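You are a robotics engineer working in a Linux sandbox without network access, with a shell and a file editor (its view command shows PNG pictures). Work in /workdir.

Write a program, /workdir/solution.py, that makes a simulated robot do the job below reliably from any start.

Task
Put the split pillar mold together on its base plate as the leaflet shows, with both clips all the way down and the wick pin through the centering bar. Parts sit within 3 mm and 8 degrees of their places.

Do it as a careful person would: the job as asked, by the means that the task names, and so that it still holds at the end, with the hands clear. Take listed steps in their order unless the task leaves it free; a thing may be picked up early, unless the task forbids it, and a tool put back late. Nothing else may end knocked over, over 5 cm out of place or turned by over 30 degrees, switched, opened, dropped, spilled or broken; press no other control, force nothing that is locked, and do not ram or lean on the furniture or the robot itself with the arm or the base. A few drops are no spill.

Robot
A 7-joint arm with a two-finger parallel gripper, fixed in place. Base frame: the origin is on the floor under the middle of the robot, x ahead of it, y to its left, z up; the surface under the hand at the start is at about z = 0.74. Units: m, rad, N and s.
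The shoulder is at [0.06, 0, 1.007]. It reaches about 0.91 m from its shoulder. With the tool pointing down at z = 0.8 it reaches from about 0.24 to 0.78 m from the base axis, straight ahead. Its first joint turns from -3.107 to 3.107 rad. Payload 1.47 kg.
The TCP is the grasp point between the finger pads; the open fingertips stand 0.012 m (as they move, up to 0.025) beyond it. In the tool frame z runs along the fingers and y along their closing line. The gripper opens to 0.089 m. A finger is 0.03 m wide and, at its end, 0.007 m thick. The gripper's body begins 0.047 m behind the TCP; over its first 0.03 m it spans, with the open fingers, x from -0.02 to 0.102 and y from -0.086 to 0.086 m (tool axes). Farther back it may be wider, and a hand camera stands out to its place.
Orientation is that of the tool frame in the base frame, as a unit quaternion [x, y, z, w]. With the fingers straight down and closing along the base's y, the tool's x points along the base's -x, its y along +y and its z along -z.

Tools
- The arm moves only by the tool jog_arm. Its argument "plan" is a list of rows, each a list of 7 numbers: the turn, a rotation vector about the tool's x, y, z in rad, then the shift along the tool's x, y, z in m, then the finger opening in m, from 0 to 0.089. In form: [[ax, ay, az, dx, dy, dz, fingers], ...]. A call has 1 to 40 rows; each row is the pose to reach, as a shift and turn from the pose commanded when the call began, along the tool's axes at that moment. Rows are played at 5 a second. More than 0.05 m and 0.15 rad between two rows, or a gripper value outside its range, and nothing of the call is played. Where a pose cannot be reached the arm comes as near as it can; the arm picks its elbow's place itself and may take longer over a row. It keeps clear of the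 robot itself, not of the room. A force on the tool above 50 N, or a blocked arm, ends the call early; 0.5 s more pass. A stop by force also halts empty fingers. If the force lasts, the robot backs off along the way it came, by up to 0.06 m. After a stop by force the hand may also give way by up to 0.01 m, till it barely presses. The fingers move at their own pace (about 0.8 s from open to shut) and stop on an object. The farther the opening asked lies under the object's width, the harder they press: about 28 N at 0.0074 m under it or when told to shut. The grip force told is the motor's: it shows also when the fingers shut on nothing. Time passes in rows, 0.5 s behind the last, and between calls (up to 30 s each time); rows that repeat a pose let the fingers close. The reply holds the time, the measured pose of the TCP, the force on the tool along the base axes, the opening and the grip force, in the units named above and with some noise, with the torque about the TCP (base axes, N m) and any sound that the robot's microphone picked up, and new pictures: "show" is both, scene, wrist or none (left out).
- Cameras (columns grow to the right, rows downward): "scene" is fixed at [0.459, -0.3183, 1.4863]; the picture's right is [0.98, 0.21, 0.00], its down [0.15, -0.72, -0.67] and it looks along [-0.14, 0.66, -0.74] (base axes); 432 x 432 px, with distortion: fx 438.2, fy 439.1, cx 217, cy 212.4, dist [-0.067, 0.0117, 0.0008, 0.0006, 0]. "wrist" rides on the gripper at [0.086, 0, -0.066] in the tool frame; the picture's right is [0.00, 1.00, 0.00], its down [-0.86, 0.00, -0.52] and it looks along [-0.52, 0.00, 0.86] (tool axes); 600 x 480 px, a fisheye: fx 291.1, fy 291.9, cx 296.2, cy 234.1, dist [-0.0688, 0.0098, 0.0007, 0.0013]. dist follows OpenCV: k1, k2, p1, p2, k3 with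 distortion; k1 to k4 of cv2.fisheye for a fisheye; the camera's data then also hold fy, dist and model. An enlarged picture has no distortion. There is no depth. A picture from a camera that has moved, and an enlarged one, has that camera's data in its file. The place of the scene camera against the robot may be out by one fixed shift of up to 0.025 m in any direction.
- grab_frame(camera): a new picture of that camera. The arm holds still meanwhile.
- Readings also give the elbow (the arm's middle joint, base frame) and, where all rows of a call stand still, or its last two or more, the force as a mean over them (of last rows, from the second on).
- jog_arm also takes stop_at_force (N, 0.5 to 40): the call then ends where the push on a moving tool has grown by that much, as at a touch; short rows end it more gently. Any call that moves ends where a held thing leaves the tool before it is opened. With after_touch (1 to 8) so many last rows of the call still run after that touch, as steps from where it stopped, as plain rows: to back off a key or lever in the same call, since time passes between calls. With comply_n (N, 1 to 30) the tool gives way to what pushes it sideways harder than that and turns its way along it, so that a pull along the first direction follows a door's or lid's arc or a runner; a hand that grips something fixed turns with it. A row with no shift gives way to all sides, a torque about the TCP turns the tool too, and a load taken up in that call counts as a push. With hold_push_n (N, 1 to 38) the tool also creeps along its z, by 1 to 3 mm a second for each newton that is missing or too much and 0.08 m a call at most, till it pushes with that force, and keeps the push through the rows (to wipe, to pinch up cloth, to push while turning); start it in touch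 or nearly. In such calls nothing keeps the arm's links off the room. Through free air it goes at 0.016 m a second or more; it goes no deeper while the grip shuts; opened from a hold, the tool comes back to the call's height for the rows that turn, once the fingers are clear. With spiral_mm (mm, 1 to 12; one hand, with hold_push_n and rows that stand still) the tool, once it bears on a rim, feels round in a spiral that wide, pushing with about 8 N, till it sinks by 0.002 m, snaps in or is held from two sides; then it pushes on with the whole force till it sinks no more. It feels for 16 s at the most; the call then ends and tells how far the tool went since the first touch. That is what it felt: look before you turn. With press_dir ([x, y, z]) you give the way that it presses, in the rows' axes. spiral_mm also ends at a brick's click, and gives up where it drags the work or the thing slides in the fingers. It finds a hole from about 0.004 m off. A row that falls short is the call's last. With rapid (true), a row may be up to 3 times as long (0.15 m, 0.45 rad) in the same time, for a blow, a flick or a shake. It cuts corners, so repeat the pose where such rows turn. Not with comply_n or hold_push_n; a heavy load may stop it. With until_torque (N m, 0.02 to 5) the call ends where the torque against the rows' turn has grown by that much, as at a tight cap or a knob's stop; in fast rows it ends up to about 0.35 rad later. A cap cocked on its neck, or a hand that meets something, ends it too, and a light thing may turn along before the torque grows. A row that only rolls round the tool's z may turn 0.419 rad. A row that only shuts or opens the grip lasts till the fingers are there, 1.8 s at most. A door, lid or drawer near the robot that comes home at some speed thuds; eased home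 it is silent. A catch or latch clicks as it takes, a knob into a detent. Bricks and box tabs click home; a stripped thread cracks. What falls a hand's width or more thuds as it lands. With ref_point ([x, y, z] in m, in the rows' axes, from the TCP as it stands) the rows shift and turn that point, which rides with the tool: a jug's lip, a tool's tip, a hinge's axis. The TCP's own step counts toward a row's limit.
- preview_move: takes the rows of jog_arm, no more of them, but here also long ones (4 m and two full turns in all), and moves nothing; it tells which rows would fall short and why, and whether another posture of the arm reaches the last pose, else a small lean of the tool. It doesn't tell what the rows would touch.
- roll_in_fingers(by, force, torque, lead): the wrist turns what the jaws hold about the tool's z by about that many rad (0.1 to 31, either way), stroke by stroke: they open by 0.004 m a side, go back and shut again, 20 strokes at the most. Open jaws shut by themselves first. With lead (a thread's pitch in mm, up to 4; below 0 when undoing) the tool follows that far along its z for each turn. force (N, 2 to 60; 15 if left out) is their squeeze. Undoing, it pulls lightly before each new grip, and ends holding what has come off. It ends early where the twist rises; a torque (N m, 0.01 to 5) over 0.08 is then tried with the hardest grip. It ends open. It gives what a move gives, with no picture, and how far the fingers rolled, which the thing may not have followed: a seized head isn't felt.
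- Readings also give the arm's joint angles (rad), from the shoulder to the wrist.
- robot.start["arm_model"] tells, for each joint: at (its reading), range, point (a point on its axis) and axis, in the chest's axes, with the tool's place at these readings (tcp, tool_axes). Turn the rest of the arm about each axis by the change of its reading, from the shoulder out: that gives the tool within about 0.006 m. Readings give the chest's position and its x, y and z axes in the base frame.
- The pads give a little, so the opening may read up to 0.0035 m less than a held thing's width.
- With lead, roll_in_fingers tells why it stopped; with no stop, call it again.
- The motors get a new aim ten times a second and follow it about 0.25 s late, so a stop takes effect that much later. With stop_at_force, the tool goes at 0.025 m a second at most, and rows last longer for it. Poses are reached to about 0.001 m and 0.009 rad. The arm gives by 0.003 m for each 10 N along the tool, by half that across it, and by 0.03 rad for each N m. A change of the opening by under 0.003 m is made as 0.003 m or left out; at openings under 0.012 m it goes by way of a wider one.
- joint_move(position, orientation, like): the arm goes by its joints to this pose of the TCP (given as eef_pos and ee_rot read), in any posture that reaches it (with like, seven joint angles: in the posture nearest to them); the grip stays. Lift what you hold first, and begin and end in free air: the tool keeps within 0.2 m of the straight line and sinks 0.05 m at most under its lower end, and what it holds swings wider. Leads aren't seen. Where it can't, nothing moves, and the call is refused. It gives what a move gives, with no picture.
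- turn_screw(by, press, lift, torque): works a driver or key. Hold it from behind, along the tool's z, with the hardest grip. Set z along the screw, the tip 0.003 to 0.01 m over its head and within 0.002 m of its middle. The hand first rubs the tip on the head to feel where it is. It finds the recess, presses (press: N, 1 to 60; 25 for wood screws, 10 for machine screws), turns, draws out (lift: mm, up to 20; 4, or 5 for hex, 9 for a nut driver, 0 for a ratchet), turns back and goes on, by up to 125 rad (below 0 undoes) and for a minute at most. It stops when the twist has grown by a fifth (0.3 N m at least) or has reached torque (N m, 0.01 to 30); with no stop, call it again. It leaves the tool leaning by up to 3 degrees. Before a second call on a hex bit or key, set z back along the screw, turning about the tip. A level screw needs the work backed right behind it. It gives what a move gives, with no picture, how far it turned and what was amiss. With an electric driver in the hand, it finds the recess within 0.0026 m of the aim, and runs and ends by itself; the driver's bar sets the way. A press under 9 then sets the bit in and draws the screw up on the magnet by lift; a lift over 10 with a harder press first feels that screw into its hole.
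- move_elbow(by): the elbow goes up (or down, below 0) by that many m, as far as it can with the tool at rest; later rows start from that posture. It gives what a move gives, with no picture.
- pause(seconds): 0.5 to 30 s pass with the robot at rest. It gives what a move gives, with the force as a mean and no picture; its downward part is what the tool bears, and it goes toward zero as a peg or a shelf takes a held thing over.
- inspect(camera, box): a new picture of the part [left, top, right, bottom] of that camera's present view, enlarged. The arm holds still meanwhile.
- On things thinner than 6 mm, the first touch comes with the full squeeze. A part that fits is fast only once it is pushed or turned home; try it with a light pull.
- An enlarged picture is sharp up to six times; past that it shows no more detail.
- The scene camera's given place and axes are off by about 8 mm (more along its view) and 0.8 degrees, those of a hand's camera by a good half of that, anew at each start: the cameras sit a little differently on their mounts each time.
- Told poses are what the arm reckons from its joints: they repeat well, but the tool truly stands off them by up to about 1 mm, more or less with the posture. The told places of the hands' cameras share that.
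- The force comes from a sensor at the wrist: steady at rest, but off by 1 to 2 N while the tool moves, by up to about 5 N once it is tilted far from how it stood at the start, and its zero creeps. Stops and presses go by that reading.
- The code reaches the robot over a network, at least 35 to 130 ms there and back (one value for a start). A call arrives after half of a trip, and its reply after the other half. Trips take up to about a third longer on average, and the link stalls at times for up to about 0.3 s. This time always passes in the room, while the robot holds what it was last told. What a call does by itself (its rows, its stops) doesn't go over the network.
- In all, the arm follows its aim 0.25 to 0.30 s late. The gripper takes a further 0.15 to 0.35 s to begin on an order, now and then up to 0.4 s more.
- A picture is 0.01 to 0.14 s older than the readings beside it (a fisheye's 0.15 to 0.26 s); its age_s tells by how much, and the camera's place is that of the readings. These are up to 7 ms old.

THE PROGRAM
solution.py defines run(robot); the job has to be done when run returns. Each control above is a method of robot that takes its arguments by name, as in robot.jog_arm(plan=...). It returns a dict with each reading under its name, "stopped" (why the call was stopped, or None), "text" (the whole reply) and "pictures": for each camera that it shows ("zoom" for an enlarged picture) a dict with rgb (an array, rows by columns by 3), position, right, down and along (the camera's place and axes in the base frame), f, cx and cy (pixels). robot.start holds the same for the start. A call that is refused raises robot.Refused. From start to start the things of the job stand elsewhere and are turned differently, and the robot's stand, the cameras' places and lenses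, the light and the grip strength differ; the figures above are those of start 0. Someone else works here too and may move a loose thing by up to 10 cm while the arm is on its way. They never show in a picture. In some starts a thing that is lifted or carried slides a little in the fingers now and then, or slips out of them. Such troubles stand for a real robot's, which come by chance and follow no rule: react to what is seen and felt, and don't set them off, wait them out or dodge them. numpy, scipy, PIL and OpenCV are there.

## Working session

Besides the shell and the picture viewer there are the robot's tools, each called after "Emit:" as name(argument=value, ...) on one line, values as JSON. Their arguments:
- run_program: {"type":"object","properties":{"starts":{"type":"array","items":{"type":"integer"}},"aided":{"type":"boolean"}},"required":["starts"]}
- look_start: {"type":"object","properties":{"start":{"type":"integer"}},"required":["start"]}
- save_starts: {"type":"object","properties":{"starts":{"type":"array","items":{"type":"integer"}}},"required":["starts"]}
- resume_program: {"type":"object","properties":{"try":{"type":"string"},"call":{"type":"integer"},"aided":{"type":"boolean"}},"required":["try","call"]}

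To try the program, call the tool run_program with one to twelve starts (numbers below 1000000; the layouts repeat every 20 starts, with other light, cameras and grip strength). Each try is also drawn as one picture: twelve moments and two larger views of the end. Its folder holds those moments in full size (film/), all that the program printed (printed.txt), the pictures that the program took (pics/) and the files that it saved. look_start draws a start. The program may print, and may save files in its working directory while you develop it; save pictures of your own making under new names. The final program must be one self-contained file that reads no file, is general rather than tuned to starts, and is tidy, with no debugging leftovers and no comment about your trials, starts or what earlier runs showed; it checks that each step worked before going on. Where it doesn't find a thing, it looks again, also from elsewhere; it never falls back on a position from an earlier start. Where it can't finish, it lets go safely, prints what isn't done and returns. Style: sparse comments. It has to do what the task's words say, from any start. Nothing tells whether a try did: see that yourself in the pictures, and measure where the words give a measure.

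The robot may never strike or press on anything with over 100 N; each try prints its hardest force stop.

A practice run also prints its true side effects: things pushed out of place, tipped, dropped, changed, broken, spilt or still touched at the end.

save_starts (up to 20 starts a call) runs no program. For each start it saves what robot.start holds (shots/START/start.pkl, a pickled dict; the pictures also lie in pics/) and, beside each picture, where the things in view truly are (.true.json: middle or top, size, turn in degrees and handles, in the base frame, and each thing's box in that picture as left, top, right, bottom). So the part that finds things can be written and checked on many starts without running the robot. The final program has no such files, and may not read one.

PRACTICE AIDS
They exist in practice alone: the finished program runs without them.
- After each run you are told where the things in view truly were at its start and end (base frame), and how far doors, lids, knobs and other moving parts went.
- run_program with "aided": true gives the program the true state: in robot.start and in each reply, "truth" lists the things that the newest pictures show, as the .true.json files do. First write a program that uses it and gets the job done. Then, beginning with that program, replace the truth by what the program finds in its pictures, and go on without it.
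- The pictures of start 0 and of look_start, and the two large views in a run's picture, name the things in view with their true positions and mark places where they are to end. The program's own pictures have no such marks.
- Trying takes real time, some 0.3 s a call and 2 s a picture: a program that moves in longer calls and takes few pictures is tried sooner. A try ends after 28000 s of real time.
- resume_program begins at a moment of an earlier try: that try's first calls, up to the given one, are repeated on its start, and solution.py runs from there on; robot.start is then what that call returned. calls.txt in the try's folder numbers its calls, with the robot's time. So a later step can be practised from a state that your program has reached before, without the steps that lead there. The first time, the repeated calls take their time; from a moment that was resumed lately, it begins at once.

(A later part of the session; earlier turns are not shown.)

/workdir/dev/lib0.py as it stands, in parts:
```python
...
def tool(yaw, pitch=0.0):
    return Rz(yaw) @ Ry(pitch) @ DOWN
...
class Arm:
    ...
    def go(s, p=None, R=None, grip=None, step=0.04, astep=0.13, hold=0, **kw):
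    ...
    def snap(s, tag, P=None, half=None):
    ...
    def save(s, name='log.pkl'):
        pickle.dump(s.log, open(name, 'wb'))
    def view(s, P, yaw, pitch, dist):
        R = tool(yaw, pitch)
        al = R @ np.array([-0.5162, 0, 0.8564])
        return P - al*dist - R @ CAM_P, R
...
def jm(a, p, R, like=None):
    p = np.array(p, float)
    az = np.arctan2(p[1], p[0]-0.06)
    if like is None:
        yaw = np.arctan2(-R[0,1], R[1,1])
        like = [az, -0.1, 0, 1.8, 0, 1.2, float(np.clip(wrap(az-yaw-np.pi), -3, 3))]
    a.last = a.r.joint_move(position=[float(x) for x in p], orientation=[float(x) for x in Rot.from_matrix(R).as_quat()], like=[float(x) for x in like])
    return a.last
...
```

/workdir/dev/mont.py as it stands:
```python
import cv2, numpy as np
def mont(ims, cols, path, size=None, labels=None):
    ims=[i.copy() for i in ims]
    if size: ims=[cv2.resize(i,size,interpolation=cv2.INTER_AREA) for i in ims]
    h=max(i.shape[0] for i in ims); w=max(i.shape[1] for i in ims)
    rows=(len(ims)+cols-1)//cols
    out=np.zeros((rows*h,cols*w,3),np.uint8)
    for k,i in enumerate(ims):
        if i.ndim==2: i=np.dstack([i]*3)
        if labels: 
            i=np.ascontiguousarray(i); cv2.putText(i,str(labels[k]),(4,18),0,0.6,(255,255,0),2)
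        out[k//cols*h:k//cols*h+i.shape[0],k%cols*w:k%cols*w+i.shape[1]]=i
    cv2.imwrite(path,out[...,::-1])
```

View /workdir/view/a.png

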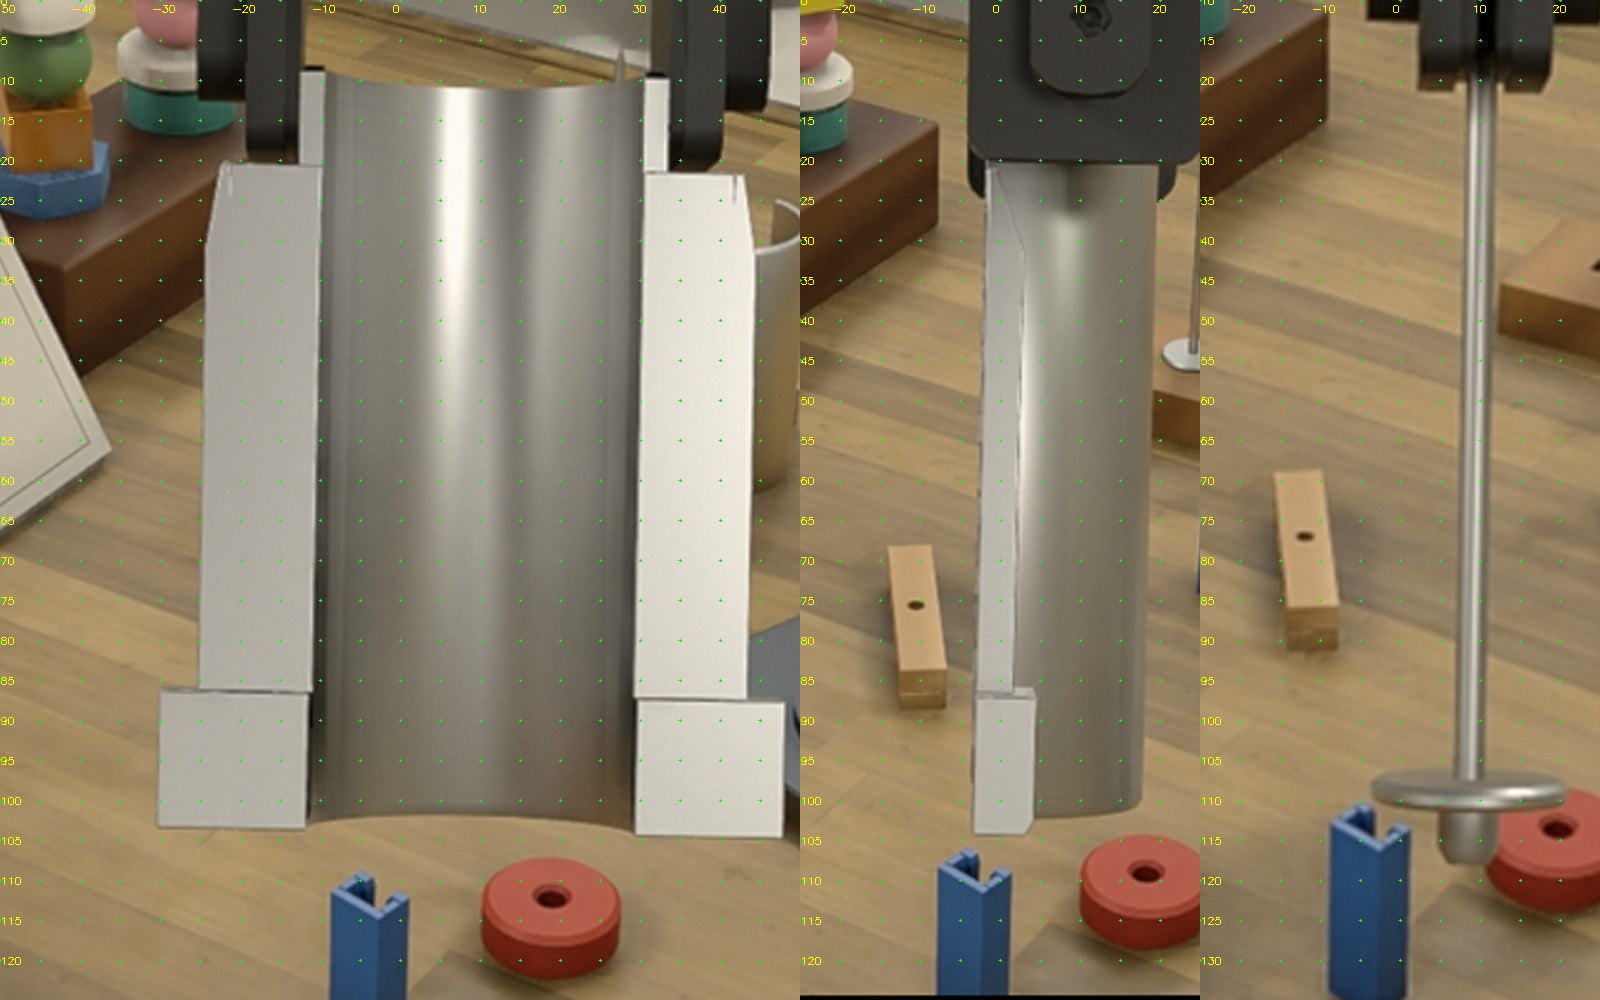

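```bash
cd /workdir/dev; python3 -c "
import pickle; from lib0 import *
for i in range(20):
    s=pickle.load(open(f'../shots/{i}/start.pkl','rb')); w=s['pictures']['wrist']
    R=Rot.from_quat(s['ee_rot']).as_matrix()
    print(i,R.T@(w['position']-s['eef_pos']),R.T@w['along'],R.T@w['right'],w['f'],w['fy'],w['cx'],w['cy'],w['dist'],w['rgb'].shape) if i%3==0 else 0
"
cat > e3.py <<'EOF'
def run(robot):
    a = Arm(robot)
    T = robot.start['truth']
    t = [t for t in T if 'plate' in t['name']][0]
    P = np.array(t['centre']); az = np.arctan2(P[1], P[0]-0.06)
    def err(p, R): return np.round(np.r_[(a.p-p)*1e3, Rot.from_matrix(a.R@R.T).as_rotvec()*1e3], 1)
    for h in (0.93, 0.86):
        for k, q in enumerate([-2.7, -1.8, -0.9, 0, 0.9, 1.8, 2.7][::1 if h > 0.9 else -1]):
            R = tool(az+np.pi+q); p = np.array([P[0], P[1], h])
            if k == 0 and h > 0.9: r = jm(a, p+[0,0,0.05], R); print('jm', err(p+[0,0,0.05], R), r['joint angles'])
            a.go(p, R, astep=0.14); print('go', err(p, R), a.last['clock'])
            if k == 3:
                for j in range(3): a.last = robot.pause(seconds=0.5); print('   pause', err(p, R))
                for j in range(6): a.go(p, R); print('   again', err(p, R))
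                for j in range(3): a.last = robot.jog_arm(plan=[[0,0,0,0,0,0,0.089]]); print('   zero', err(p, R))
                for j in range(8): a.last = robot.jog_arm(plan=[[0,0,0,0.0003,0,0,0.089]]); print('   0.3mm', err(p, R))
            a.snap(f'plate_{h}_{k}', P, 0.085)
    for k, (d, pitch, q) in enumerate([(0.16, 0.54, 1.5), (0.16, 0.54, -1.5), (0.2, -0.4, 0), (0.2, -0.4, 1.5), (0.2, -0.4, -1.5)]):
        p, R = a.view(P, az+np.pi+q, pitch, d); p[2] = max(p[2], 0.86)
        jm(a, [a.p[0], a.p[1], 0.95], a.R, like=a.last['joint angles']); jm(a, [p[0], p[1], 0.95], R); a.go(p, R)
        a.snap(f'ring_{k}', P, 0.035)
    a.save()
EOF
cat lib0.py e3.py > ../solution.py
```

```text
0 [ 0.0864 -0.0004 -0.0659] [-0.5162  0.0011  0.8564] [-0.001   1.     -0.0018] 291.1 291.9 296.2 234.1 [-0.0688  0.0098  0.0007  0.0013] (480, 600, 3)
3 [ 0.0868  0.0003 -0.0659] [-0.5167 -0.0001  0.8562] [-0.0004  1.     -0.0002] 291.1 291.9 296.2 234.1 [-0.0688  0.0098  0.0007  0.0013] (480, 600, 3)
6 [ 0.0859 -0.0001 -0.0657] [-0.5175 -0.0012  0.8557] [-0.0008  1.      0.001 ] 291.1 291.9 296.2 234.1 [-0.0688  0.0098  0.0007  0.0013] (480, 600, 3)
9 [ 0.0858  0.0002 -0.0658] [-0.517  -0.0005  0.856 ] [-0.0009  1.      0.    ] 291.1 291.9 296.2 234.1 [-0.0688  0.0098  0.0007  0.0013] (480, 600, 3)
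12 [ 0.0863 -0.0001 -0.0661] [-0.5165  0.0002  0.8563] [0.0018 1.     0.0008] 291.1 291.9 296.2 234.1 [-0.0688  0.0098  0.0007  0.0013] (480, 600, 3)
15 [ 0.0869  0.0001 -0.0659] [-0.5175 -0.0006  0.8557] [0.0006 1.     0.0011] 291.1 291.9 296.2 234.1 [-0.0688  0.0098  0.0007  0.0013] (480, 600, 3)
18 [ 0.0871  0.0002 -0.0659] [-0.5179 -0.0007  0.8555] [-0.0012  1.      0.0001] 291.1 291.9 296.2 234.1 [-0.0688  0.0098  0.0007  0.0013] (480, 600, 3)
```

Emit:
run_program(starts=[12], aided=true)

```text
start 12: the program ran to its end; ended at 96 s after 108 calls; force stops 0; side effects: none; picture: runs/006_start12/film.png
truly, at the start (base frame, m): mold base plate middle [0.412, -0.076, 0.75], turned -21.0 degrees; mold seal middle [0.398, 0.127, 0.748], turned -65.0 degrees; wick pin middle [0.6, -0.229, 0.82], turned -86.0 degrees; mold half middle [0.553, 0.158, 0.79], turned -73.0 degrees; mold half middle [0.527, -0.214, 0.79], turned 85.0 degrees; mold clip middle [0.525, -0.117, 0.769], turned -67.0 degrees; mold clip middle [0.475, 0.137, 0.769], turned 80.0 degrees; pouring collar middle [0.579, 0.335, 0.754], turned 173.0 degrees; centering bar middle [0.599, -0.023, 0.748], turned -53.0 degrees; wick pin holder middle [0.6, -0.229, 0.751], turned -86.0 degrees
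truly, at the end (base frame, m): mold base plate middle [0.412, -0.076, 0.75], turned -21.0 degrees; mold seal middle [0.398, 0.127, 0.748], turned -65.0 degrees; wick pin middle [0.6, -0.229, 0.82], turned -86.0 degrees; mold half middle [0.553, 0.158, 0.79], turned -73.0 degrees; mold half middle [0.527, -0.214, 0.79], turned 85.0 degrees; mold clip middle [0.525, -0.117, 0.769], turned -67.0 degrees; mold clip middle [0.475, 0.137, 0.769], turned 80.0 degrees; pouring collar middle [0.579, 0.335, 0.754], turned 173.0 degrees; centering bar middle [0.599, -0.023, 0.748], turned -53.0 degrees; wick pin holder middle [0.6, -0.229, 0.751], turned -86.0 degrees; sample candle pair middle [0.82, -0.22, 0.834], turned 90.0 degrees
jm [-0.5 -0.2 -0.3 -2.  -0.2 -0.3] [-0.794, -0.442, 0.511, 2.375, 0.227, 1.168, 2.498]
go [ 0.5  0.4  0.5  0.   0.  -0.3] 2.9
go [ 0.1  0.1  0.   1.1 -1.7 -0.1] 5.1
go [-0.1 -0.2  0.1  1.1  1.7 -2.9] 7.2
go [ 0.4  0.3 -0.8 -1.6  4.2  6.3] 9.4
   pause [ 0.4  0.1 -0.7 -1.6  4.2  4.4]
   pause [ 0.4  0.1 -0.7 -1.6  4.2  4.4]
   pause [ 0.4  0.1 -0.7 -1.6  4.2  4.4]
   again [-0.4 -0.7  0.7  3.6 -4.4  2.4]
   again [-0.3  1.  -0.9 -1.6  4.2 -5.8]
   again [ 0.3  0.   0.5  3.6 -4.4  4.4]
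   again [ 0.1 -0.3  0.6 -8.2 -1.1 -5.8]
   again [ 0.  -0.3 -0.3 -1.6  4.2  2.4]
   again [-0.3  0.5 -0.2  3.6 -4.4  4.4]
   zero [-0.4  0.4 -0.4  3.6 -4.4  4.4]
   zero [-0.3  0.4 -0.4  3.6 -4.4  4.4]
   zero [-0.3  0.4 -0.3  3.6 -4.4  4.4]
   0.3mm [-0.3  0.4 -0.4  3.6 -4.4  4.4]
   0.3mm [ 0.1 -0.5 -0.3  3.6 -4.4  4.4]
   0.3mm [ 0.1 -0.4 -0.3  3.6 -4.4  4.4]
   0.3mm [ 1.1  0.2 -0.4  3.6 -4.4  4.4]
   0.3mm [ 1.   0.1 -0.4  3.6 -4.4  4.4]
   0.3mm [ 1.   0.1 -0.4  3.6 -4.4  4.4]
   0.3mm [ 1.5 -0.7 -0.4  3.6 -4.4  4.4]
   0.3mm [ 2.3  0.1 -0.3  3.6 -4.4  4.4]
go [-0.1 -0.5  0.1  7.  -1.7  0.4] 28.4
go [-0.4  0.2  0.1 -4.3  4.2  0.4] 30.6
go [ 0.1  0.2  0.4 -1.9  0.6 -5.7] 32.7
go [ 0.9  0.  -0.3 -1.9  0.6  0.6] 33.9
go [-0.4  0.1 -0.5  4.2  1.4  3.2] 36.0
go [-0.7 -0.3 -0.2 -3.1 -3.2 -2.1] 38.3
go [ 0.6 -0.1  0.1  6.4  3.3 -1.8] 40.5
   pause [ 0.5 -0.1  0.2  6.2  1.4  0.2]
   pause [ 0.5 -0.1  0.2  6.2  1.4  0.2]
   pause [ 0.5 -0.1  0.2  6.2  1.4  0.2]
   again [ 0.4  0.   0.1 -2.4 -3.8  0.2]
   again [-0.3 -0.4  0.2 -2.4 -3.8  0.2]
   again [0.  0.8 0.2 0.8 8.  0.2]
   again [ 0.4 -0.2  0.6 -2.4 -3.8  0.2]
   again [-0.4 -0.7 -0.7  6.4  3.3  0.2]
   again [-0.1  0.9  0.3 -2.4 -3.8  0.2]
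   zero [-0.1  0.8  0.1 -2.4 -3.8  0.2]
   zero [-0.1  0.8  0.2 -2.4 -3.8  0.2]
   zero [-0.1  0.8  0.2 -2.4 -3.8  0.2]
   0.3mm [-0.1  0.8  0.2 -2.4 -3.8  0.2]
   0.3mm [ 0.5  0.   0.2 -2.4 -3.8  0.2]
   0.3mm [ 0.4  0.1  0.2 -2.4 -3.8  0.2]
   0.3mm [ 1.6  0.7  0.1 -2.4 -3.8  0.2]
   0.3mm [ 1.5  0.6  0.1 -2.4 -3.8  0.2]
   0.3mm [ 1.5  0.6  0.1 -2.4 -3.8  0.2]
   0.3mm [ 1.9 -0.5  0.5 -2.4 -3.8  0.2]
   0.3mm [ 2.7 -0.1  0.2 -2.4 -3.8  0.2]
go [-0.3  0.4 -0.8 -4.5  0.4 -2.9] 59.3
go [ 0.  -0.1  0.3  1.7  1.1  2.7] 61.5
go [-0.1 -0.3  0.   0.2 -2.  -6.5] 63.7
```

```bash
cd /workdir/dev; python3 -c "
import pickle; from lib0 import *; from mont import *
L=pickle.load(open('../runs/006_start12/log.pkl','rb'))
for r in L[::2]:
    w=r['full']; z=r['zoom']; R=r['R']
    print(r['tag'],R.T@(w['position']-r['p']),R.T@w['along'],R.T@w['right'],(z['position']-w['position'])*1e3,(z['right']-w['right'])*1e3, z['f'],z['cx'],z['cy'])
mont([r['zoom']['rgb'] for r in L[-5:]]+[L[10]['zoom']['rgb']],3,'../view/a.png')
"
```

```text
plate_0.93_0 [ 0.0863 -0.0002 -0.0658] [-0.5165  0.0006  0.8563] [0.0024 0.9999 0.0008] [0. 0. 0.] [ 0.   0.  -0.1] 596.0 302.0 459.7
plate_0.93_2 [ 0.0866 -0.0006 -0.0656] [-0.5179  0.0015  0.8555] [ 0.0017  1.     -0.0006] [0.1 0.  0. ] [ 0.5 -0.9  0.1] 597.2 302.0 457.2
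plate_0.93_4 [ 0.0869  0.0003 -0.0655] [-0.5185 -0.0002  0.8551] [0.0005 1.     0.0004] [ 0.  -0.1  0. ] [-0.5 -0.5  0. ] 595.4 300.6 455.2
plate_0.93_6 [ 0.0862  0.0003 -0.0656] [-0.5166  0.0008  0.8561] [0.0026 1.     0.0005] [0.1 0.  0. ] [ 0.7 -0.5  0. ] 597.2 302.0 457.2
plate_0.86_1 [ 0.0862  0.0002 -0.0657] [-0.5175  0.0003  0.8557] [0.0028 1.0001 0.0013] [0. 0. 0.] [0.  0.5 0. ] 419.3 300.3 354.1
plate_0.86_3 [ 0.0869 -0.0003 -0.0657] [-0.5183  0.0007  0.8551] [0.0014 1.     0.0002] [0. 0. 0.] [0. 0. 0.] 429.2 299.0 346.9
plate_0.86_5 [ 0.0863 -0.0004 -0.0659] [-0.5178  0.0008  0.8555] [0.0021 1.     0.0003] [ 0.  -0.1  0. ] [-0.2 -0.4  0.1] 420.3 301.6 357.5
ring_0 [ 0.0868 -0.0001 -0.0658] [-0.5184 -0.      0.8551] [0.0014 0.9999 0.0008] [0.1 0.1 0.2] [ 0.  -0.2  0.9] 1414.7 305.9 297.5
ring_2 [ 0.0867  0.0003 -0.0658] [-0.5175 -0.0006  0.8557] [0.0009 1.     0.0013] [-0.1  0.   0.1] [-0.1  0.   0. ] 1395.8 305.9 414.1
ring_4 [ 0.0865  0.0003 -0.0656] [-0.5163  0.0018  0.8564] [ 0.0003  0.9999 -0.002 ] [-0.1 -0.1  0.2] [ 0.   0.5 -0.8] 1395.8 305.9 411.4
```

View /workdir/view/a.png

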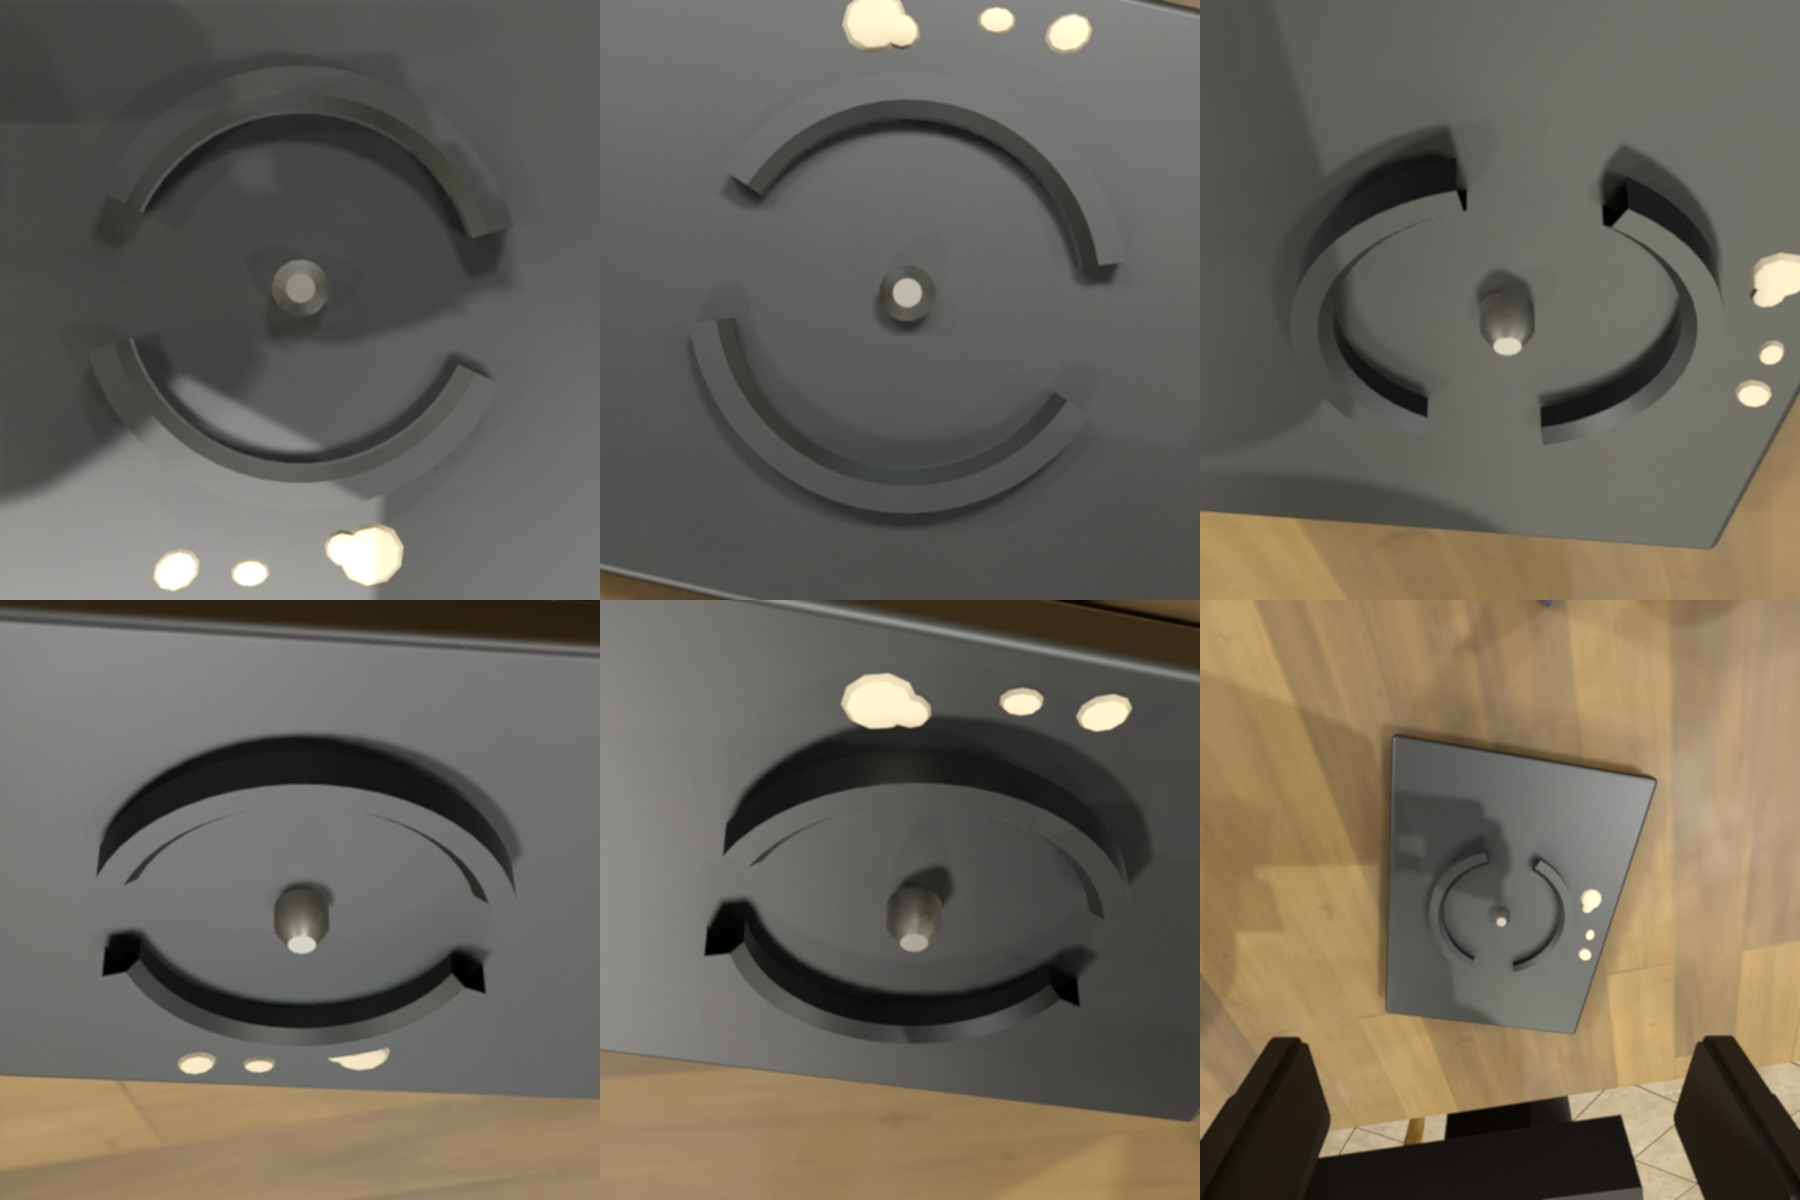

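```bash
cd /workdir/dev; cat > p1_core.py <<'EOF'
"""Assembles the split pillar mold: seal, wick pin, two halves, two clips, collar, centering bar."""
import cv2
import numpy as np
from scipy.ndimage import gaussian_filter1d
from scipy.spatial.transform import Rotation

MM = 1e-3
PI = np.pi
UP = np.array([0.0, 0.0, 1.0])


# ---------------------------------------------------------------- poses

def pose(p=(0, 0, 0), R=None):
    T = np.eye(4)
    T[:3, 3] = p
    if R is not None:
        T[:3, :3] = R
    return T


def turn(v):
    return cv2.Rodrigues(np.asarray(v, float))[0]


def rotvec(R):
    return Rotation.from_matrix(R[:3, :3]).as_rotvec()


def upright(x, y, z, yaw):
    return pose((x, y, z), turn((0, 0, yaw)))


def nudge(v):
    return pose(v[:3], turn(v[3:6]))


def inv(T):
    return pose(-T[:3, :3].T @ T[:3, 3], T[:3, :3].T)


def apply(T, P):
    return np.asarray(P, float) @ T[:3, :3].T + T[:3, 3]


def shifted(T, d):
    return pose(T[:3, 3] + d, T[:3, :3])


def yaw_of(T):
    return np.arctan2(T[1, 0] - T[0, 1], T[0, 0] + T[1, 1])


def wrap(a):
    return (a + PI) % (2 * PI) - PI


def hand(p, heading, pitch=0.0):
    """Tool pose with the fingers down and the camera looking along `heading`."""
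    return pose(p, turn((0, 0, heading)) @ turn((0, pitch, 0)) @ np.diag([-1.0, 1.0, -1.0]))


def heading_of(T):
    return np.arctan2(-T[0, 1], T[1, 1])


# ---------------------------------------------------------------- pictures

class View:
    """A picture, the told pose of its camera and the pose and opening of the hand."""

    def __init__(self, pic, tool=None, opening=None):
        self.rgb = np.ascontiguousarray(pic['rgb'], np.uint8)
        self.h, self.w = self.rgb.shape[:2]
        self.f = np.array([pic['f'], pic.get('fy', pic['f'])], float)
        self.c = np.array([pic['cx'], pic['cy']], float)
        self.dist = pic.get('dist')
        self.fisheye = pic.get('model') == 'fisheye'
        axes = np.stack([pic['right'], pic['down'], pic['along']], 1)
        self.told = pose(pic['position'], Rotation.from_matrix(axes).as_matrix())
        self.cam = self.told
        self.tool = tool
        self.opening = opening

    def pixels(self, Q):
        x, y, z = Q[..., 0], Q[..., 1], Q[..., 2]
        k = self.dist
        if self.fisheye:
            r = np.hypot(x, y) + 1e-12
            a = np.arctan2(r, z)
            b = a * a
            s = a * (1 + b * (k[0] + b * (k[1] + b * (k[2] + b * k[3])))) / r
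            u, v = x * s, y * s
        else:
            z = np.maximum(z, 1e-3)
            u, v = x / z, y / z
            if k is not None:
                b = np.minimum(u * u + v * v, 2.0)
                s = 1 + b * (k[0] + b * (k[1] + b * k[4]))
                u, v = (u * s + 2 * k[2] * u * v + k[3] * (b + 2 * u * u),
                        v * s + k[2] * (b + 2 * v * v) + 2 * k[3] * u * v)
        return np.stack([u, v], -1) * self.f + self.c

    def project(self, P):
        return self.pixels(apply(inv(self.cam), P))

    def inside(self, uv, margin=2):
        ok = ((uv[..., 0] > margin) & (uv[..., 0] < self.w - 1 - margin)
              & (uv[..., 1] > margin) & (uv[..., 1] < self.h - 1 - margin))
        if self.fisheye:
            ok &= np.linalg.norm(uv - self.c, axis=-1) < 0.96 * self.f[0]
        return ok

    def sample(self, uv):
        uv = uv.astype(np.float32)
        return cv2.remap(self.rgb.astype(np.float32), uv[..., 0], uv[..., 1], cv2.INTER_LINEAR,
                         borderMode=cv2.BORDER_REPLICATE)
EOF
cat > p2_fit.py <<'EOF'


# ---------------------------------------------------------------- fitting outlines to pictures

def hull(Q):
    """Indices of the outline of camera-frame points, and that outline on the plane z = 1."""
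    xy = (Q[:, :2] / np.maximum(Q[:, 2:], 1e-3)).astype(np.float32)
    idx = cv2.convexHull(xy, returnPoints=False)[:, 0]
    return idx, xy[idx].astype(float)


def covered(Q, corners, margin):
    """Which camera-frame points lie within the outline of the convex body with these corners."""
    if corners[:, 2].max() < 0.01:
        return np.zeros(len(Q), bool)
    _, poly = hull(corners)
    side = np.roll(poly, -1, 0) - poly
    out = np.stack([side[:, 1], -side[:, 0]], 1) / (np.linalg.norm(side, axis=1, keepdims=True) + 1e-12)
    depth = np.maximum(Q[:, 2], 1e-3)
    gap = (Q[:, :2] / depth[:, None]) @ out.T - (poly * out).sum(1)
    return gap.max(1) < margin / depth


def spread(line, step):
    """Evenly spaced points along a polyline, with its direction at each."""
    side = np.diff(line, axis=0)
    length = np.linalg.norm(side, axis=1) + 1e-12
    ends = np.cumsum(length)
    n = max(1, int(round(ends[-1] / step)))
    s = (np.arange(n) + 0.5) * ends[-1] / n
    k = np.searchsorted(ends, s)
    way = side[k] / length[k, None]
    return line[k + 1] - way * (ends[k] - s)[:, None], way


def edge_points(shape, T, blockers=()):
    """Points on the visible edges of a shape at the pose T in the camera's frame."""
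    bodies = [apply(T, b.corners) for b in shape.bodies]
    found = []
    for i, body in enumerate(shape.bodies):
        if body.cue is None:
            continue
        idx, _ = hull(bodies[i])
        P, way = spread(body.corners[np.r_[idx, idx[0]]], shape.step)
        keep = np.ones(len(P), bool) if body.where is None else body.where(P, way)
        for j in body.behind:
            keep &= ~covered(apply(T, P), bodies[j], 0.3 * MM)
        found.append((P[keep], way[keep], body.cue))
    eye = inv(T)[:3, 3]
    for line in shape.lines:
        P, way = spread(line.points, line.step or shape.step)
        keep = (eye - P) @ line.facing > 0.05 * np.linalg.norm(eye - P, axis=1)
        for j in line.behind:
            keep &= ~covered(apply(T, P), bodies[j], 0.3 * MM)
        found.append((P[keep], way[keep], line.cue))
    P = np.vstack([f[0] for f in found])
    way = np.vstack([f[1] for f in found])
    cue = np.vstack([np.tile(f[2], (len(f[0]), 1)) for f in found])
    keep = apply(T, P)[:, 2] > 0.02
    for corners in blockers:
        keep &= ~covered(apply(T, P), corners, 1.0 * MM)
    return P[keep], way[keep], cue[keep]


class Edges:
    """Candidate edges in one picture, searched across the edges of a shape."""
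    KEEP = 4

    def __init__(self, view, shape, T, reach, blockers=()):
        P, way, cue = edge_points(shape, T, blockers)
        uv = view.pixels(apply(T, P))
        along = view.pixels(apply(T, P + way * 0.2 * MM)) - uv
        size = np.linalg.norm(along, axis=1)
        self.scale = view.f[0] / np.linalg.norm(apply(T, P), axis=1)
        ok = view.inside(uv, 4) & (size > 0.04 * MM * self.scale)
        self.view, self.P, self.uv, self.scale, cue = view, P[ok], uv[ok], self.scale[ok], cue[ok]
        self.count = int(ok.sum())
        if not self.count:
            return
        along = along[ok] / size[ok, None]
        self.normal = np.stack([along[:, 1], -along[:, 0]], 1)
        pitch = max(0.5, np.median(self.scale) * 0.08 * MM)
        half = int(np.ceil(reach * np.median(self.scale) / pitch)) + 7
        s = np.arange(-half, half + 1) * pitch
        grid = self.uv[:, None] + s[None, :, None] * self.normal[:, None]
        sideways = np.clip(self.scale * 0.25 * MM, 0.7, 2.5)[:, None, None] * along[:, None]
        profile = view.sample(np.concatenate([grid + k * sideways for k in (-2, -1, 0, 1, 2)]))
        profile = profile.reshape(5, self.count, len(s), 3).mean(0)
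        slope = gaussian_filter1d(profile, 2.0, axis=1, order=1, mode='nearest') * 7
        slope /= gaussian_filter1d(profile, 6.0, axis=1, mode='nearest') + 12
        signed = -np.einsum('nsc,nc->ns', slope, cue)
        tint = slope - slope.mean(2, keepdims=True)
        plain = np.sqrt(0.5 * slope.mean(2) ** 2 + 2 * (tint ** 2).sum(2))
        power = np.where(np.abs(cue).sum(1)[:, None] > 0, signed, plain)
        a, b, c = power[:, :-2], power[:, 1:-1], power[:, 2:]
        peak = np.where((b > a) & (b >= c) & (b > 0.035) & view.inside(grid[:, 1:-1]), b, 0)
        peak[:, :3] = peak[:, -3:] = 0
        best = np.argsort(-peak, axis=1)[:, :self.KEEP]
        rows = np.arange(self.count)[:, None]
        bend = np.minimum((a - 2 * b + c)[rows, best], -1e-9)
        self.offset = s[1:-1][best] + np.clip(0.5 * (a - c)[rows, best] / bend, -1, 1) * pitch
        power = peak[rows, best]
        self.weight = power / (power + 0.08) * np.sqrt(power / (power[:, :1] + 1e-9))

    def moved(self, T):
        return ((self.view.pixels(apply(T, self.P)) - self.uv) * self.normal).sum(1)

    def match(self, T, width):
        """Distance in metres from each point to its likeliest candidate, and that one's weight."""
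        miss = (self.offset - self.moved(T)[:, None]) / self.scale[:, None]
        like = self.weight * np.exp(-0.5 * (miss / width) ** 2)
        rows, k = np.arange(self.count), like.argmax(1)
        return miss[rows, k], like[rows, k]


class Fit:
    """Moves the parameters x, from zero, until the shapes lie on the edges in the pictures.

    sights(x) lists (view, shape, pose in the camera's frame, blockers); `play` is the
    expected size of each parameter; `reach` is how far the edges may lie off at first.
    """

    def __init__(self, sights, play, reach, fine=0.25 * MM):
        play = np.asarray(play, float)
        x = np.zeros(len(play))
        width = reach / 2
        info = np.diag(play ** -2.0)
        for last in (False,) * 8 + (True,):
            last = last or width <= fine
            width = max(width, fine)
            edges = [Edges(v, s, T, 2.5 * width, b) for v, s, T, b in sights(x)]
            used = [i for i, e in enumerate(edges) if e.count]
            if not used:
                break
            for _ in range(6):
                now = sights(x)
                steps = [sights(x + d) for d in np.eye(len(x)) * 1e-5]
                J = np.vstack([np.stack([(edges[i].moved(s[i][2]) - edges[i].moved(now[i][2]))
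                                         / edges[i].scale / 1e-5 for s in steps], 1) for i in used])
                miss, like = map(np.concatenate, zip(*[edges[i].match(now[i][2], width) for i in used]))
                W = like / (2 * width) ** 2
                info = J.T @ (J * W[:, None]) + np.diag(play ** -2.0)
                dx = np.linalg.solve(info, J.T @ (W * miss) - x / play ** 2)
                x = x + dx
                if np.abs(J @ dx).max() < 0.05 * width:
                    break
            if last:
                break
            width *= 0.55
        self.x = x
        self.doubt = np.sqrt(np.diag(np.linalg.inv(info)))
        self.edges, self.seen, self.hits = edges, [], []
        for e, sight in zip(edges, sights(x)):
            self.seen.append(e.count)
            self.hits.append(e.match(sight[2], 1.6 * fine)[1] if e.count else np.zeros(0))
        self.count = sum(self.seen)
        self.score = float(np.concatenate(self.hits).mean()) if self.count else 0.0
EOF
cat > p3_shapes.py <<'EOF'


# ---------------------------------------------------------------- shapes (mm; origin under the middle)

ANY = np.zeros(3)
BLUER = np.array([-1.0, 0.0, 1.0])
REDDER = np.array([1.0, -1.0, 0.0])
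LIGHTER = np.full(3, 0.25)


class Body:
    """A convex piece. Its outline is an edge, with the colour change `cue` towards its inside."""

    def __init__(self, corners, cue=None, behind=(), where=None):
        self.corners = np.asarray(corners, float) * MM
        self.cue, self.behind, self.where = cue, behind, where


class Line:
    """An edge on a face, with the colour change `cue` towards its right as seen from outside."""

    def __init__(self, points, cue, facing=UP, behind=(), step=None):
        self.points = np.asarray(points, float) * MM
        self.cue, self.facing, self.behind, self.step = cue, np.asarray(facing, float), behind, step


class Shape:
    def __init__(self, bodies, lines=(), step=2.0):
        self.bodies, self.lines, self.step = bodies, lines, step * MM


def arc(r, z, start=0.0, end=2 * PI, n=48):
    a = np.linspace(end, start, n + 1)
    return np.stack([r * np.cos(a), r * np.sin(a), np.full(n + 1, float(z))], 1)


def lathe(*profile, start=0.0, end=2 * PI):
    return np.vstack([arc(r, z, start, end) for r, z in profile])


def box(xs, ys, zs, bevel=0.0):
    corners = np.array([(x, y, z) for x in xs for y in ys for z in zs], float)
    if not bevel:
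        return corners
    inward = np.sign(corners.mean(0) - corners) * bevel
    return np.vstack([corners + inward * (1 - e) for e in np.eye(3)])
EOF
cat > common.py <<'EOF'
import pickle, glob, os, sys, json, time
for _f in sorted(glob.glob('/workdir/dev/p[0-9]_*.py')): exec(compile(open(_f).read(), _f, 'exec'))
from mont import mont
np.set_printoptions(precision=3, suppress=True, linewidth=170)
def oldview(r, key='zoom'):
    return View(r[key], pose(r['p'], r['R']), r.get('opening', 0.089))
def draw(fit, i, img=None):
    e = fit.edges[i]; im = e.view.rgb.copy() if img is None else img
    if e.count:
        for uv, h in zip(e.uv, fit.hits[i]):
            cv2.circle(im, (int(uv[0]*16), int(uv[1]*16)), 20, (0,255,0) if h > 0.3 else (255,0,255), -1, cv2.LINE_AA, 4)
    return im
EOF
cat > c1.py <<'EOF'
from common import *
L = pickle.load(open('../runs/006_start12/log.pkl','rb'))
V = [oldview(r) for r in L]
def plate(H=10, b=0.8, stud=20):
    top = np.vstack([box((-65,65),(-50,50),(H-b,)), box((-65+b,65-b),(-50+b,50-b),(H,))])
    return Shape([Body(top, BLUER)], [Line(arc(2, stud), LIGHTER, step=0.8*MM)], 3)
def run(V, sh, zplay=1e-5, mode='cam'):
    M0 = np.mean([inv(v.tool)@v.told for v in V], 0); M0[:3,:3] = Rotation.from_matrix(M0[:3,:3]).as_matrix()
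    def sights(x):
        T = upright(0.412+x[0], -0.076+x[1], 0.74+x[2], np.radians(-21)+x[3])
        return [(v, sh, inv((v.told if mode=='cam' else v.tool@M0)@nudge(x[4:]))@T, ()) for v in V]
    f = Fit(sights, [0.01,0.01,zplay,0.05]+[0.005]*3+[0.01]*3, 12*MM, fine=0.3*MM)
    res = [e.match(s[2], 0.5*MM) for e, s in zip(f.edges, sights(f.x))]
    print(mode, len(V), f.x*1e3, 'score %.3f'%f.score, 'mean', np.array([(m*w).sum()/w.sum()*1e3 for m,w in res]).round(2)[[0,3,7,10]], 'rms %.3f'%np.sqrt(sum((m*m*w).sum() for m,w in res)/sum(w.sum() for m,w in res)*1e6))
    return f
if __name__=='__main__':
    t=time.time()
    for H in (8,10,12):
        run(V[:14], plate(H))
    run(V[:14], plate(10), mode='tool')
    run(V[:7], plate(10)); run(V[7:14], plate(10)); run(V[:14:2], plate(10)); run(V[1:14:2], plate(10))
    f=run(V, plate(10), 0.01)
    print(time.time()-t)
    mont([draw(f,i) for i in (1,8,12)],3,'../view/a.png')
EOF
python3 c1.py
```

```text
cam 14 [-0.244  0.248  0.     6.349 -1.733 -0.727  7.083 -3.554  6.726 -1.059] score 0.651 mean [-0.07 -0.07 -0.07  0.07] rms 0.257
cam 14 [-0.249  0.248  0.     6.087 -1.702  0.38   5.362 -3.338  6.571 -0.885] score 0.673 mean [-0.07 -0.07 -0.06  0.07] rms 0.265
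cam 14 [-0.239  0.247  0.     5.988 -1.678  1.371  3.65  -3.476  6.455 -0.838] score 0.705 mean [-0.05 -0.06 -0.07  0.08] rms 0.245
tool 14 [-0.535  0.294  0.    -8.327 -0.768  0.779  5.37  -1.764  0.315 11.989] score 0.699 mean [-0.04 -0.07  0.05  0.06] rms 0.240Traceback (most recent call last):
  File "/workdir/dev/c1.py", line 21, in <module>
    run(V[:7], plate(10)); run(V[7:14], plate(10)); run(V[:14:2], plate(10)); run(V[1:14:2], plate(10))
    ~~~^^^^^^^^^^^^^^^^^^
  File "/workdir/dev/c1.py", line 14, in run
    print(mode, len(V), f.x*1e3, 'score %.3f'%f.score, 'mean', np.array([(m*w).sum()/w.sum()*1e3 for m,w in res]).round(2)[[0,3,7,10]], 'rms %.3f'%np.sqrt(sum((m*m*w).sum() for m,w in res)/sum(w.sum() for m,w in res)*1e6))
                                                               ~~~~~~~~~~~~~~~~~~~~~~~~~~~~~~~~~~~~~~~~~~~~~~~~~~~~~~~~~~~^^^^^^^^^^^^
IndexError: index 7 is out of bounds for axis 0 with size 7
```

```bash
cd /workdir/dev; cat > c2.py <<'EOF'
from c1 import *
from scipy.optimize import least_squares
sh = plate(12)
M0 = np.mean([inv(v.tool)@v.told for v in V], 0); M0[:3,:3] = Rotation.from_matrix(M0[:3,:3]).as_matrix(); print(M0*1e3)
C = nudge(np.array([-1.678,1.371,3.65,-3.476,6.455,-0.838])*1e-3)
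T0 = upright(0.412, -0.076, 0.74, np.radians(-20.7))
for mode in ('cam','tool'):
  for k, v in enumerate(V[:14]):
    cam = (v.told if mode=='cam' else v.tool@M0)@C
    f = Fit(lambda x: [(v, sh, inv(cam)@shifted(T0@pose(R=turn((0,0,x[3]))), x[:3]), ())], [0.01,0.01,0.01,0.05], 4*MM, fine=0.2*MM)
    m,w = f.edges[0].match(inv(cam)@shifted(T0@pose(R=turn((0,0,f.x[3]))), f.x[:3]), 0.5*MM)
    print(mode, k, f.x*1e3, '%.2f'%f.score, 'rms %.3f'%np.sqrt((m*m*w).sum()/w.sum()*1e6), (v.told[:3,3]-(v.tool@M0)[:3,3])*1e3, rotvec(v.told@inv(v.tool@M0))*1e3, L[k]['q'][6])
    if k==8: im=draw(f,0)
cv2.imwrite('../view/a.png', cv2.resize(im[100:450,150:500],None,fx=3,fy=3,interpolation=cv2.INTER_CUBIC)[...,::-1])
EOF
python3 c2.py
```

```text
[[   1.852 -855.638 -517.572   86.553]
 [ 999.998    1.652    0.848    0.038]
 [   0.129 -517.573  855.639  -65.829]
 [   0.       0.       0.    1000.   ]]
cam 0 [-0.228  0.575 -0.363  0.64 ] 0.80 rms 0.093 [ 0.31  -0.123 -0.029] [-0.998  0.69   0.513] 2.51
cam 1 [-0.368  0.101 -0.556  0.136] 0.78 rms 0.119 [ 0.664 -0.309 -0.083] [0.43  2.251 0.887] 1.665
cam 2 [-0.261  0.744 -0.566 -0.464] 0.77 rms 0.123 [ 0.663  0.222 -0.182] [-0.05   0.934  0.868] 0.817
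cam 3 [-0.193  0.419 -0.455  0.569] 0.77 rms 0.123 [ 0.316 -0.03  -0.136] [ 0.   -0.31 -0.96] -0.045
cam 4 [-0.428  0.249 -0.501 -1.226] 0.78 rms 0.099 [ 0.416 -0.055 -0.328] [-0.402  0.986 -2.084] -0.918
cam 5 [-0.011  0.091 -0.473  0.64 ] 0.76 rms 0.119 [ 0.555 -0.022 -0.264] [-0.88  -0.429 -1.914] -1.763
cam 6 [ 0.169 -0.241 -0.636  1.335] 0.79 rms 0.101 [ 0.513 -0.018 -0.273] [ 0.09   0.767 -0.053] -2.62
cam 7 [-0.864  0.351 -0.067  1.505] 0.77 rms 0.116 [-0.352 -0.185 -0.373] [-0.075 -0.646  0.564] -2.642
cam 8 [-0.289  0.06   0.253  2.085] 0.72 rms 0.158 [ 0.179 -0.357 -0.097] [0.092 1.188 1.453] -1.773
cam 9 [-0.196  0.207  0.256 -1.549] 0.76 rms 0.130 [ 0.473 -0.25  -0.175] [-0.013  0.983  0.047] -0.881
cam 10 [-0.069  0.193  0.14   0.814] 0.74 rms 0.156 [ 0.45   0.23  -0.091] [ 0.203  0.853 -0.41 ] 0.0
cam 11 [-0.306  0.141  1.057  1.957] 0.73 rms 0.154 [ 0.147 -0.141  0.741] [-0.163 -1.383  1.369] 0.885
cam 12 [-0.28   0.048  0.211  1.181] 0.75 rms 0.140 [ 0.466 -0.066  0.064] [ 0.261 -0.24   0.689] 1.749
cam 13 [-0.28   0.514  0.197  2.465] 0.79 rms 0.103 [ 0.46  -0.13   0.243] [0.796 0.581 2.685] 2.635
tool 0 [-0.36   0.904 -0.221  0.09 ] 0.79 rms 0.096 [ 0.31  -0.123 -0.029] [-0.998  0.69   0.513] 2.51
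tool 1 [-0.378  0.257 -0.418 -0.333] 0.77 rms 0.121 [ 0.664 -0.309 -0.083] [0.43  2.251 0.887] 1.665
tool 2 [-0.619  0.571 -0.43  -1.215] 0.77 rms 0.120 [ 0.663  0.222 -0.182] [-0.05   0.934  0.868] 0.817
tool 3 [-0.601  0.364 -0.289  1.556] 0.77 rms 0.125 [ 0.316 -0.03  -0.136] [ 0.   -0.31 -0.96] -0.045
tool 4 [-0.486  0.254 -0.301  0.735] 0.78 rms 0.097 [ 0.416 -0.055 -0.328] [-0.402  0.986 -2.084] -0.918
tool 5 [-0.513  0.328 -0.321  2.658] 0.76 rms 0.117 [ 0.555 -0.022 -0.264] [-0.88  -0.429 -1.914] -1.763
tool 6 [-0.151 -0.238 -0.28   1.339] 0.78 rms 0.103 [ 0.513 -0.018 -0.273] [ 0.09   0.767 -0.053] -2.62
tool 7 [-0.656  0.508  0.238  1.007] 0.77 rms 0.114 [-0.352 -0.185 -0.373] [-0.075 -0.646  0.564] -2.642
tool 8 [-0.367  0.395  0.387  0.442] 0.73 rms 0.151 [ 0.179 -0.357 -0.097] [0.092 1.188 1.453] -1.773
tool 9 [-0.491  0.45   0.326 -1.791] 0.76 rms 0.129 [ 0.473 -0.25  -0.175] [-0.013  0.983  0.047] -0.881
tool 10 [-0.382 -0.105  0.153  1.059] 0.74 rms 0.148 [ 0.45   0.23  -0.091] [ 0.203  0.853 -0.41 ] 0.0
tool 11 [-0.604  0.358  0.4    0.413] 0.72 rms 0.162 [ 0.147 -0.141  0.741] [-0.163 -1.383  1.369] 0.885
tool 12 [-0.736  0.047  0.113  0.492] 0.76 rms 0.138 [ 0.466 -0.066  0.064] [ 0.261 -0.24   0.689] 1.749
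tool 13 [-0.582  0.268  0.006 -0.041] 0.79 rms 0.101 [ 0.46  -0.13   0.243] [0.796 0.581 2.685] 2.635
```

View /workdir/view/a.png

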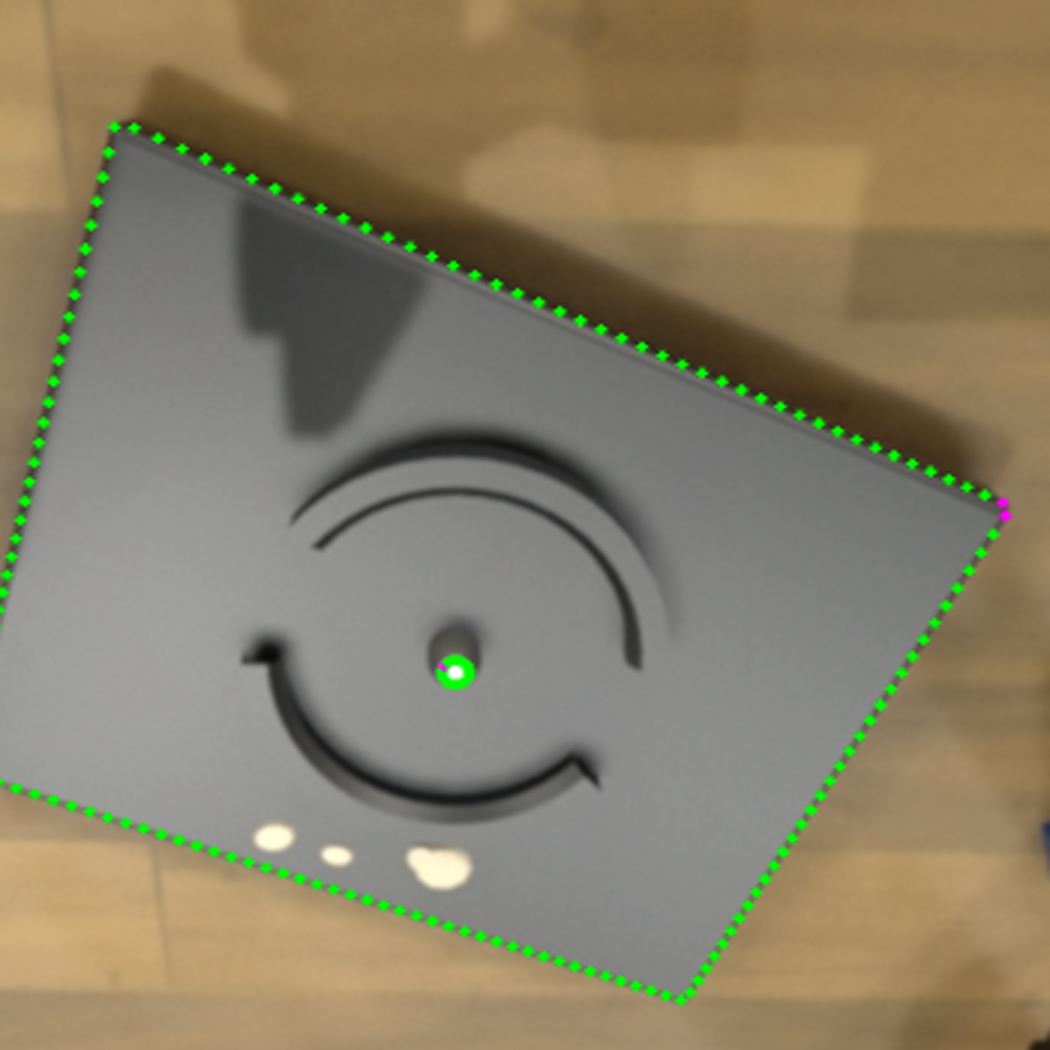

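```bash
cd /workdir/dev; cat >> common.py <<'EOF'
def ortho(view, T, xr, yr, s, grid=5):
    xs=np.arange(xr[0],xr[1],1/s); ys=np.arange(yr[1],yr[0],-1/s)
    X,Y=np.meshgrid(xs,ys)
    im=view.sample(view.project(apply(T,np.stack([X,Y,0*X],-1)*MM))).clip(0,255).astype(np.uint8)
    if grid:
      for x in range(int(np.ceil(xr[0]/grid))*grid,int(xr[1]),grid):
        u=int(round((x-xr[0])*s)); cv2.putText(im,str(x),(u-8,12),0,0.35,(255,255,0),1)
        for y in range(int(np.ceil(yr[0]/grid))*grid,int(yr[1]),grid):
            v=int(round((yr[1]-y)*s)); cv2.circle(im,(u,v),1,(0,255,0),-1); cv2.putText(im,str(y),(0,v+4),0,0.35,(255,255,0),1)
    return im
EOF
cat > c3.py <<'EOF'
from common import *
M12 = pose((86.553e-3,0.038e-3,-65.829e-3), Rotation.from_matrix(np.array([[1.852,-855.638,-517.572],[999.998,1.652,0.848],[0.129,-517.573,855.639]])*1e-3).as_matrix())@nudge(np.array([-1.678,1.371,3.65,-3.476,6.455,-0.838])*1e-3)
def load(run):
    out=[]
    for r in pickle.load(open(glob.glob(f'../runs/{run}*/log.pkl')[0],'rb')):
        if 'full' not in r: out.append(None); continue
        v=oldview(r,'zoom' if 'zoom' in r else 'full'); v.cam=v.tool@M12; v.tag=r['tag']; out.append(v)
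    return out
A=load('004'); B=load('005'); C=load('006')
rad=np.radians
if __name__=='__main__':
    ims=[ortho(A[24],upright(0.475,0.137,0.798,rad(80)),(-12,12),(-12,12),20,2),
     ortho(A[6],upright(0.398,0.127,0.756,0),(-24,24),(-24,24),10),
     ortho(A[30],upright(0.579,0.335,0.768,0),(-30,30),(-30,30),8),
     ortho(C[15],upright(0.412,-0.076,0.758,rad(-20.7)),(-34,34),(-34,34),7),
     ortho(A[12],upright(0.553,0.158,0.84,rad(-73)),(-40,40),(-20,20),12)[:,:480],
     ortho(A[12],upright(0.553,0.158,0.84,rad(-73)),(-40,40),(-20,20),12)[:,480:],
     ortho(A[32],upright(0.599,-0.023,0.757,rad(-53)),(-44,44),(-20,20),10.9)[:,:480],
     ortho(A[32],upright(0.599,-0.023,0.757,rad(-53)),(-44,44),(-20,20),10.9)[:,480:]]
    mont(ims,4,'../view/a.png')
EOF
python3 c3.py
```

```text
(no output)
```

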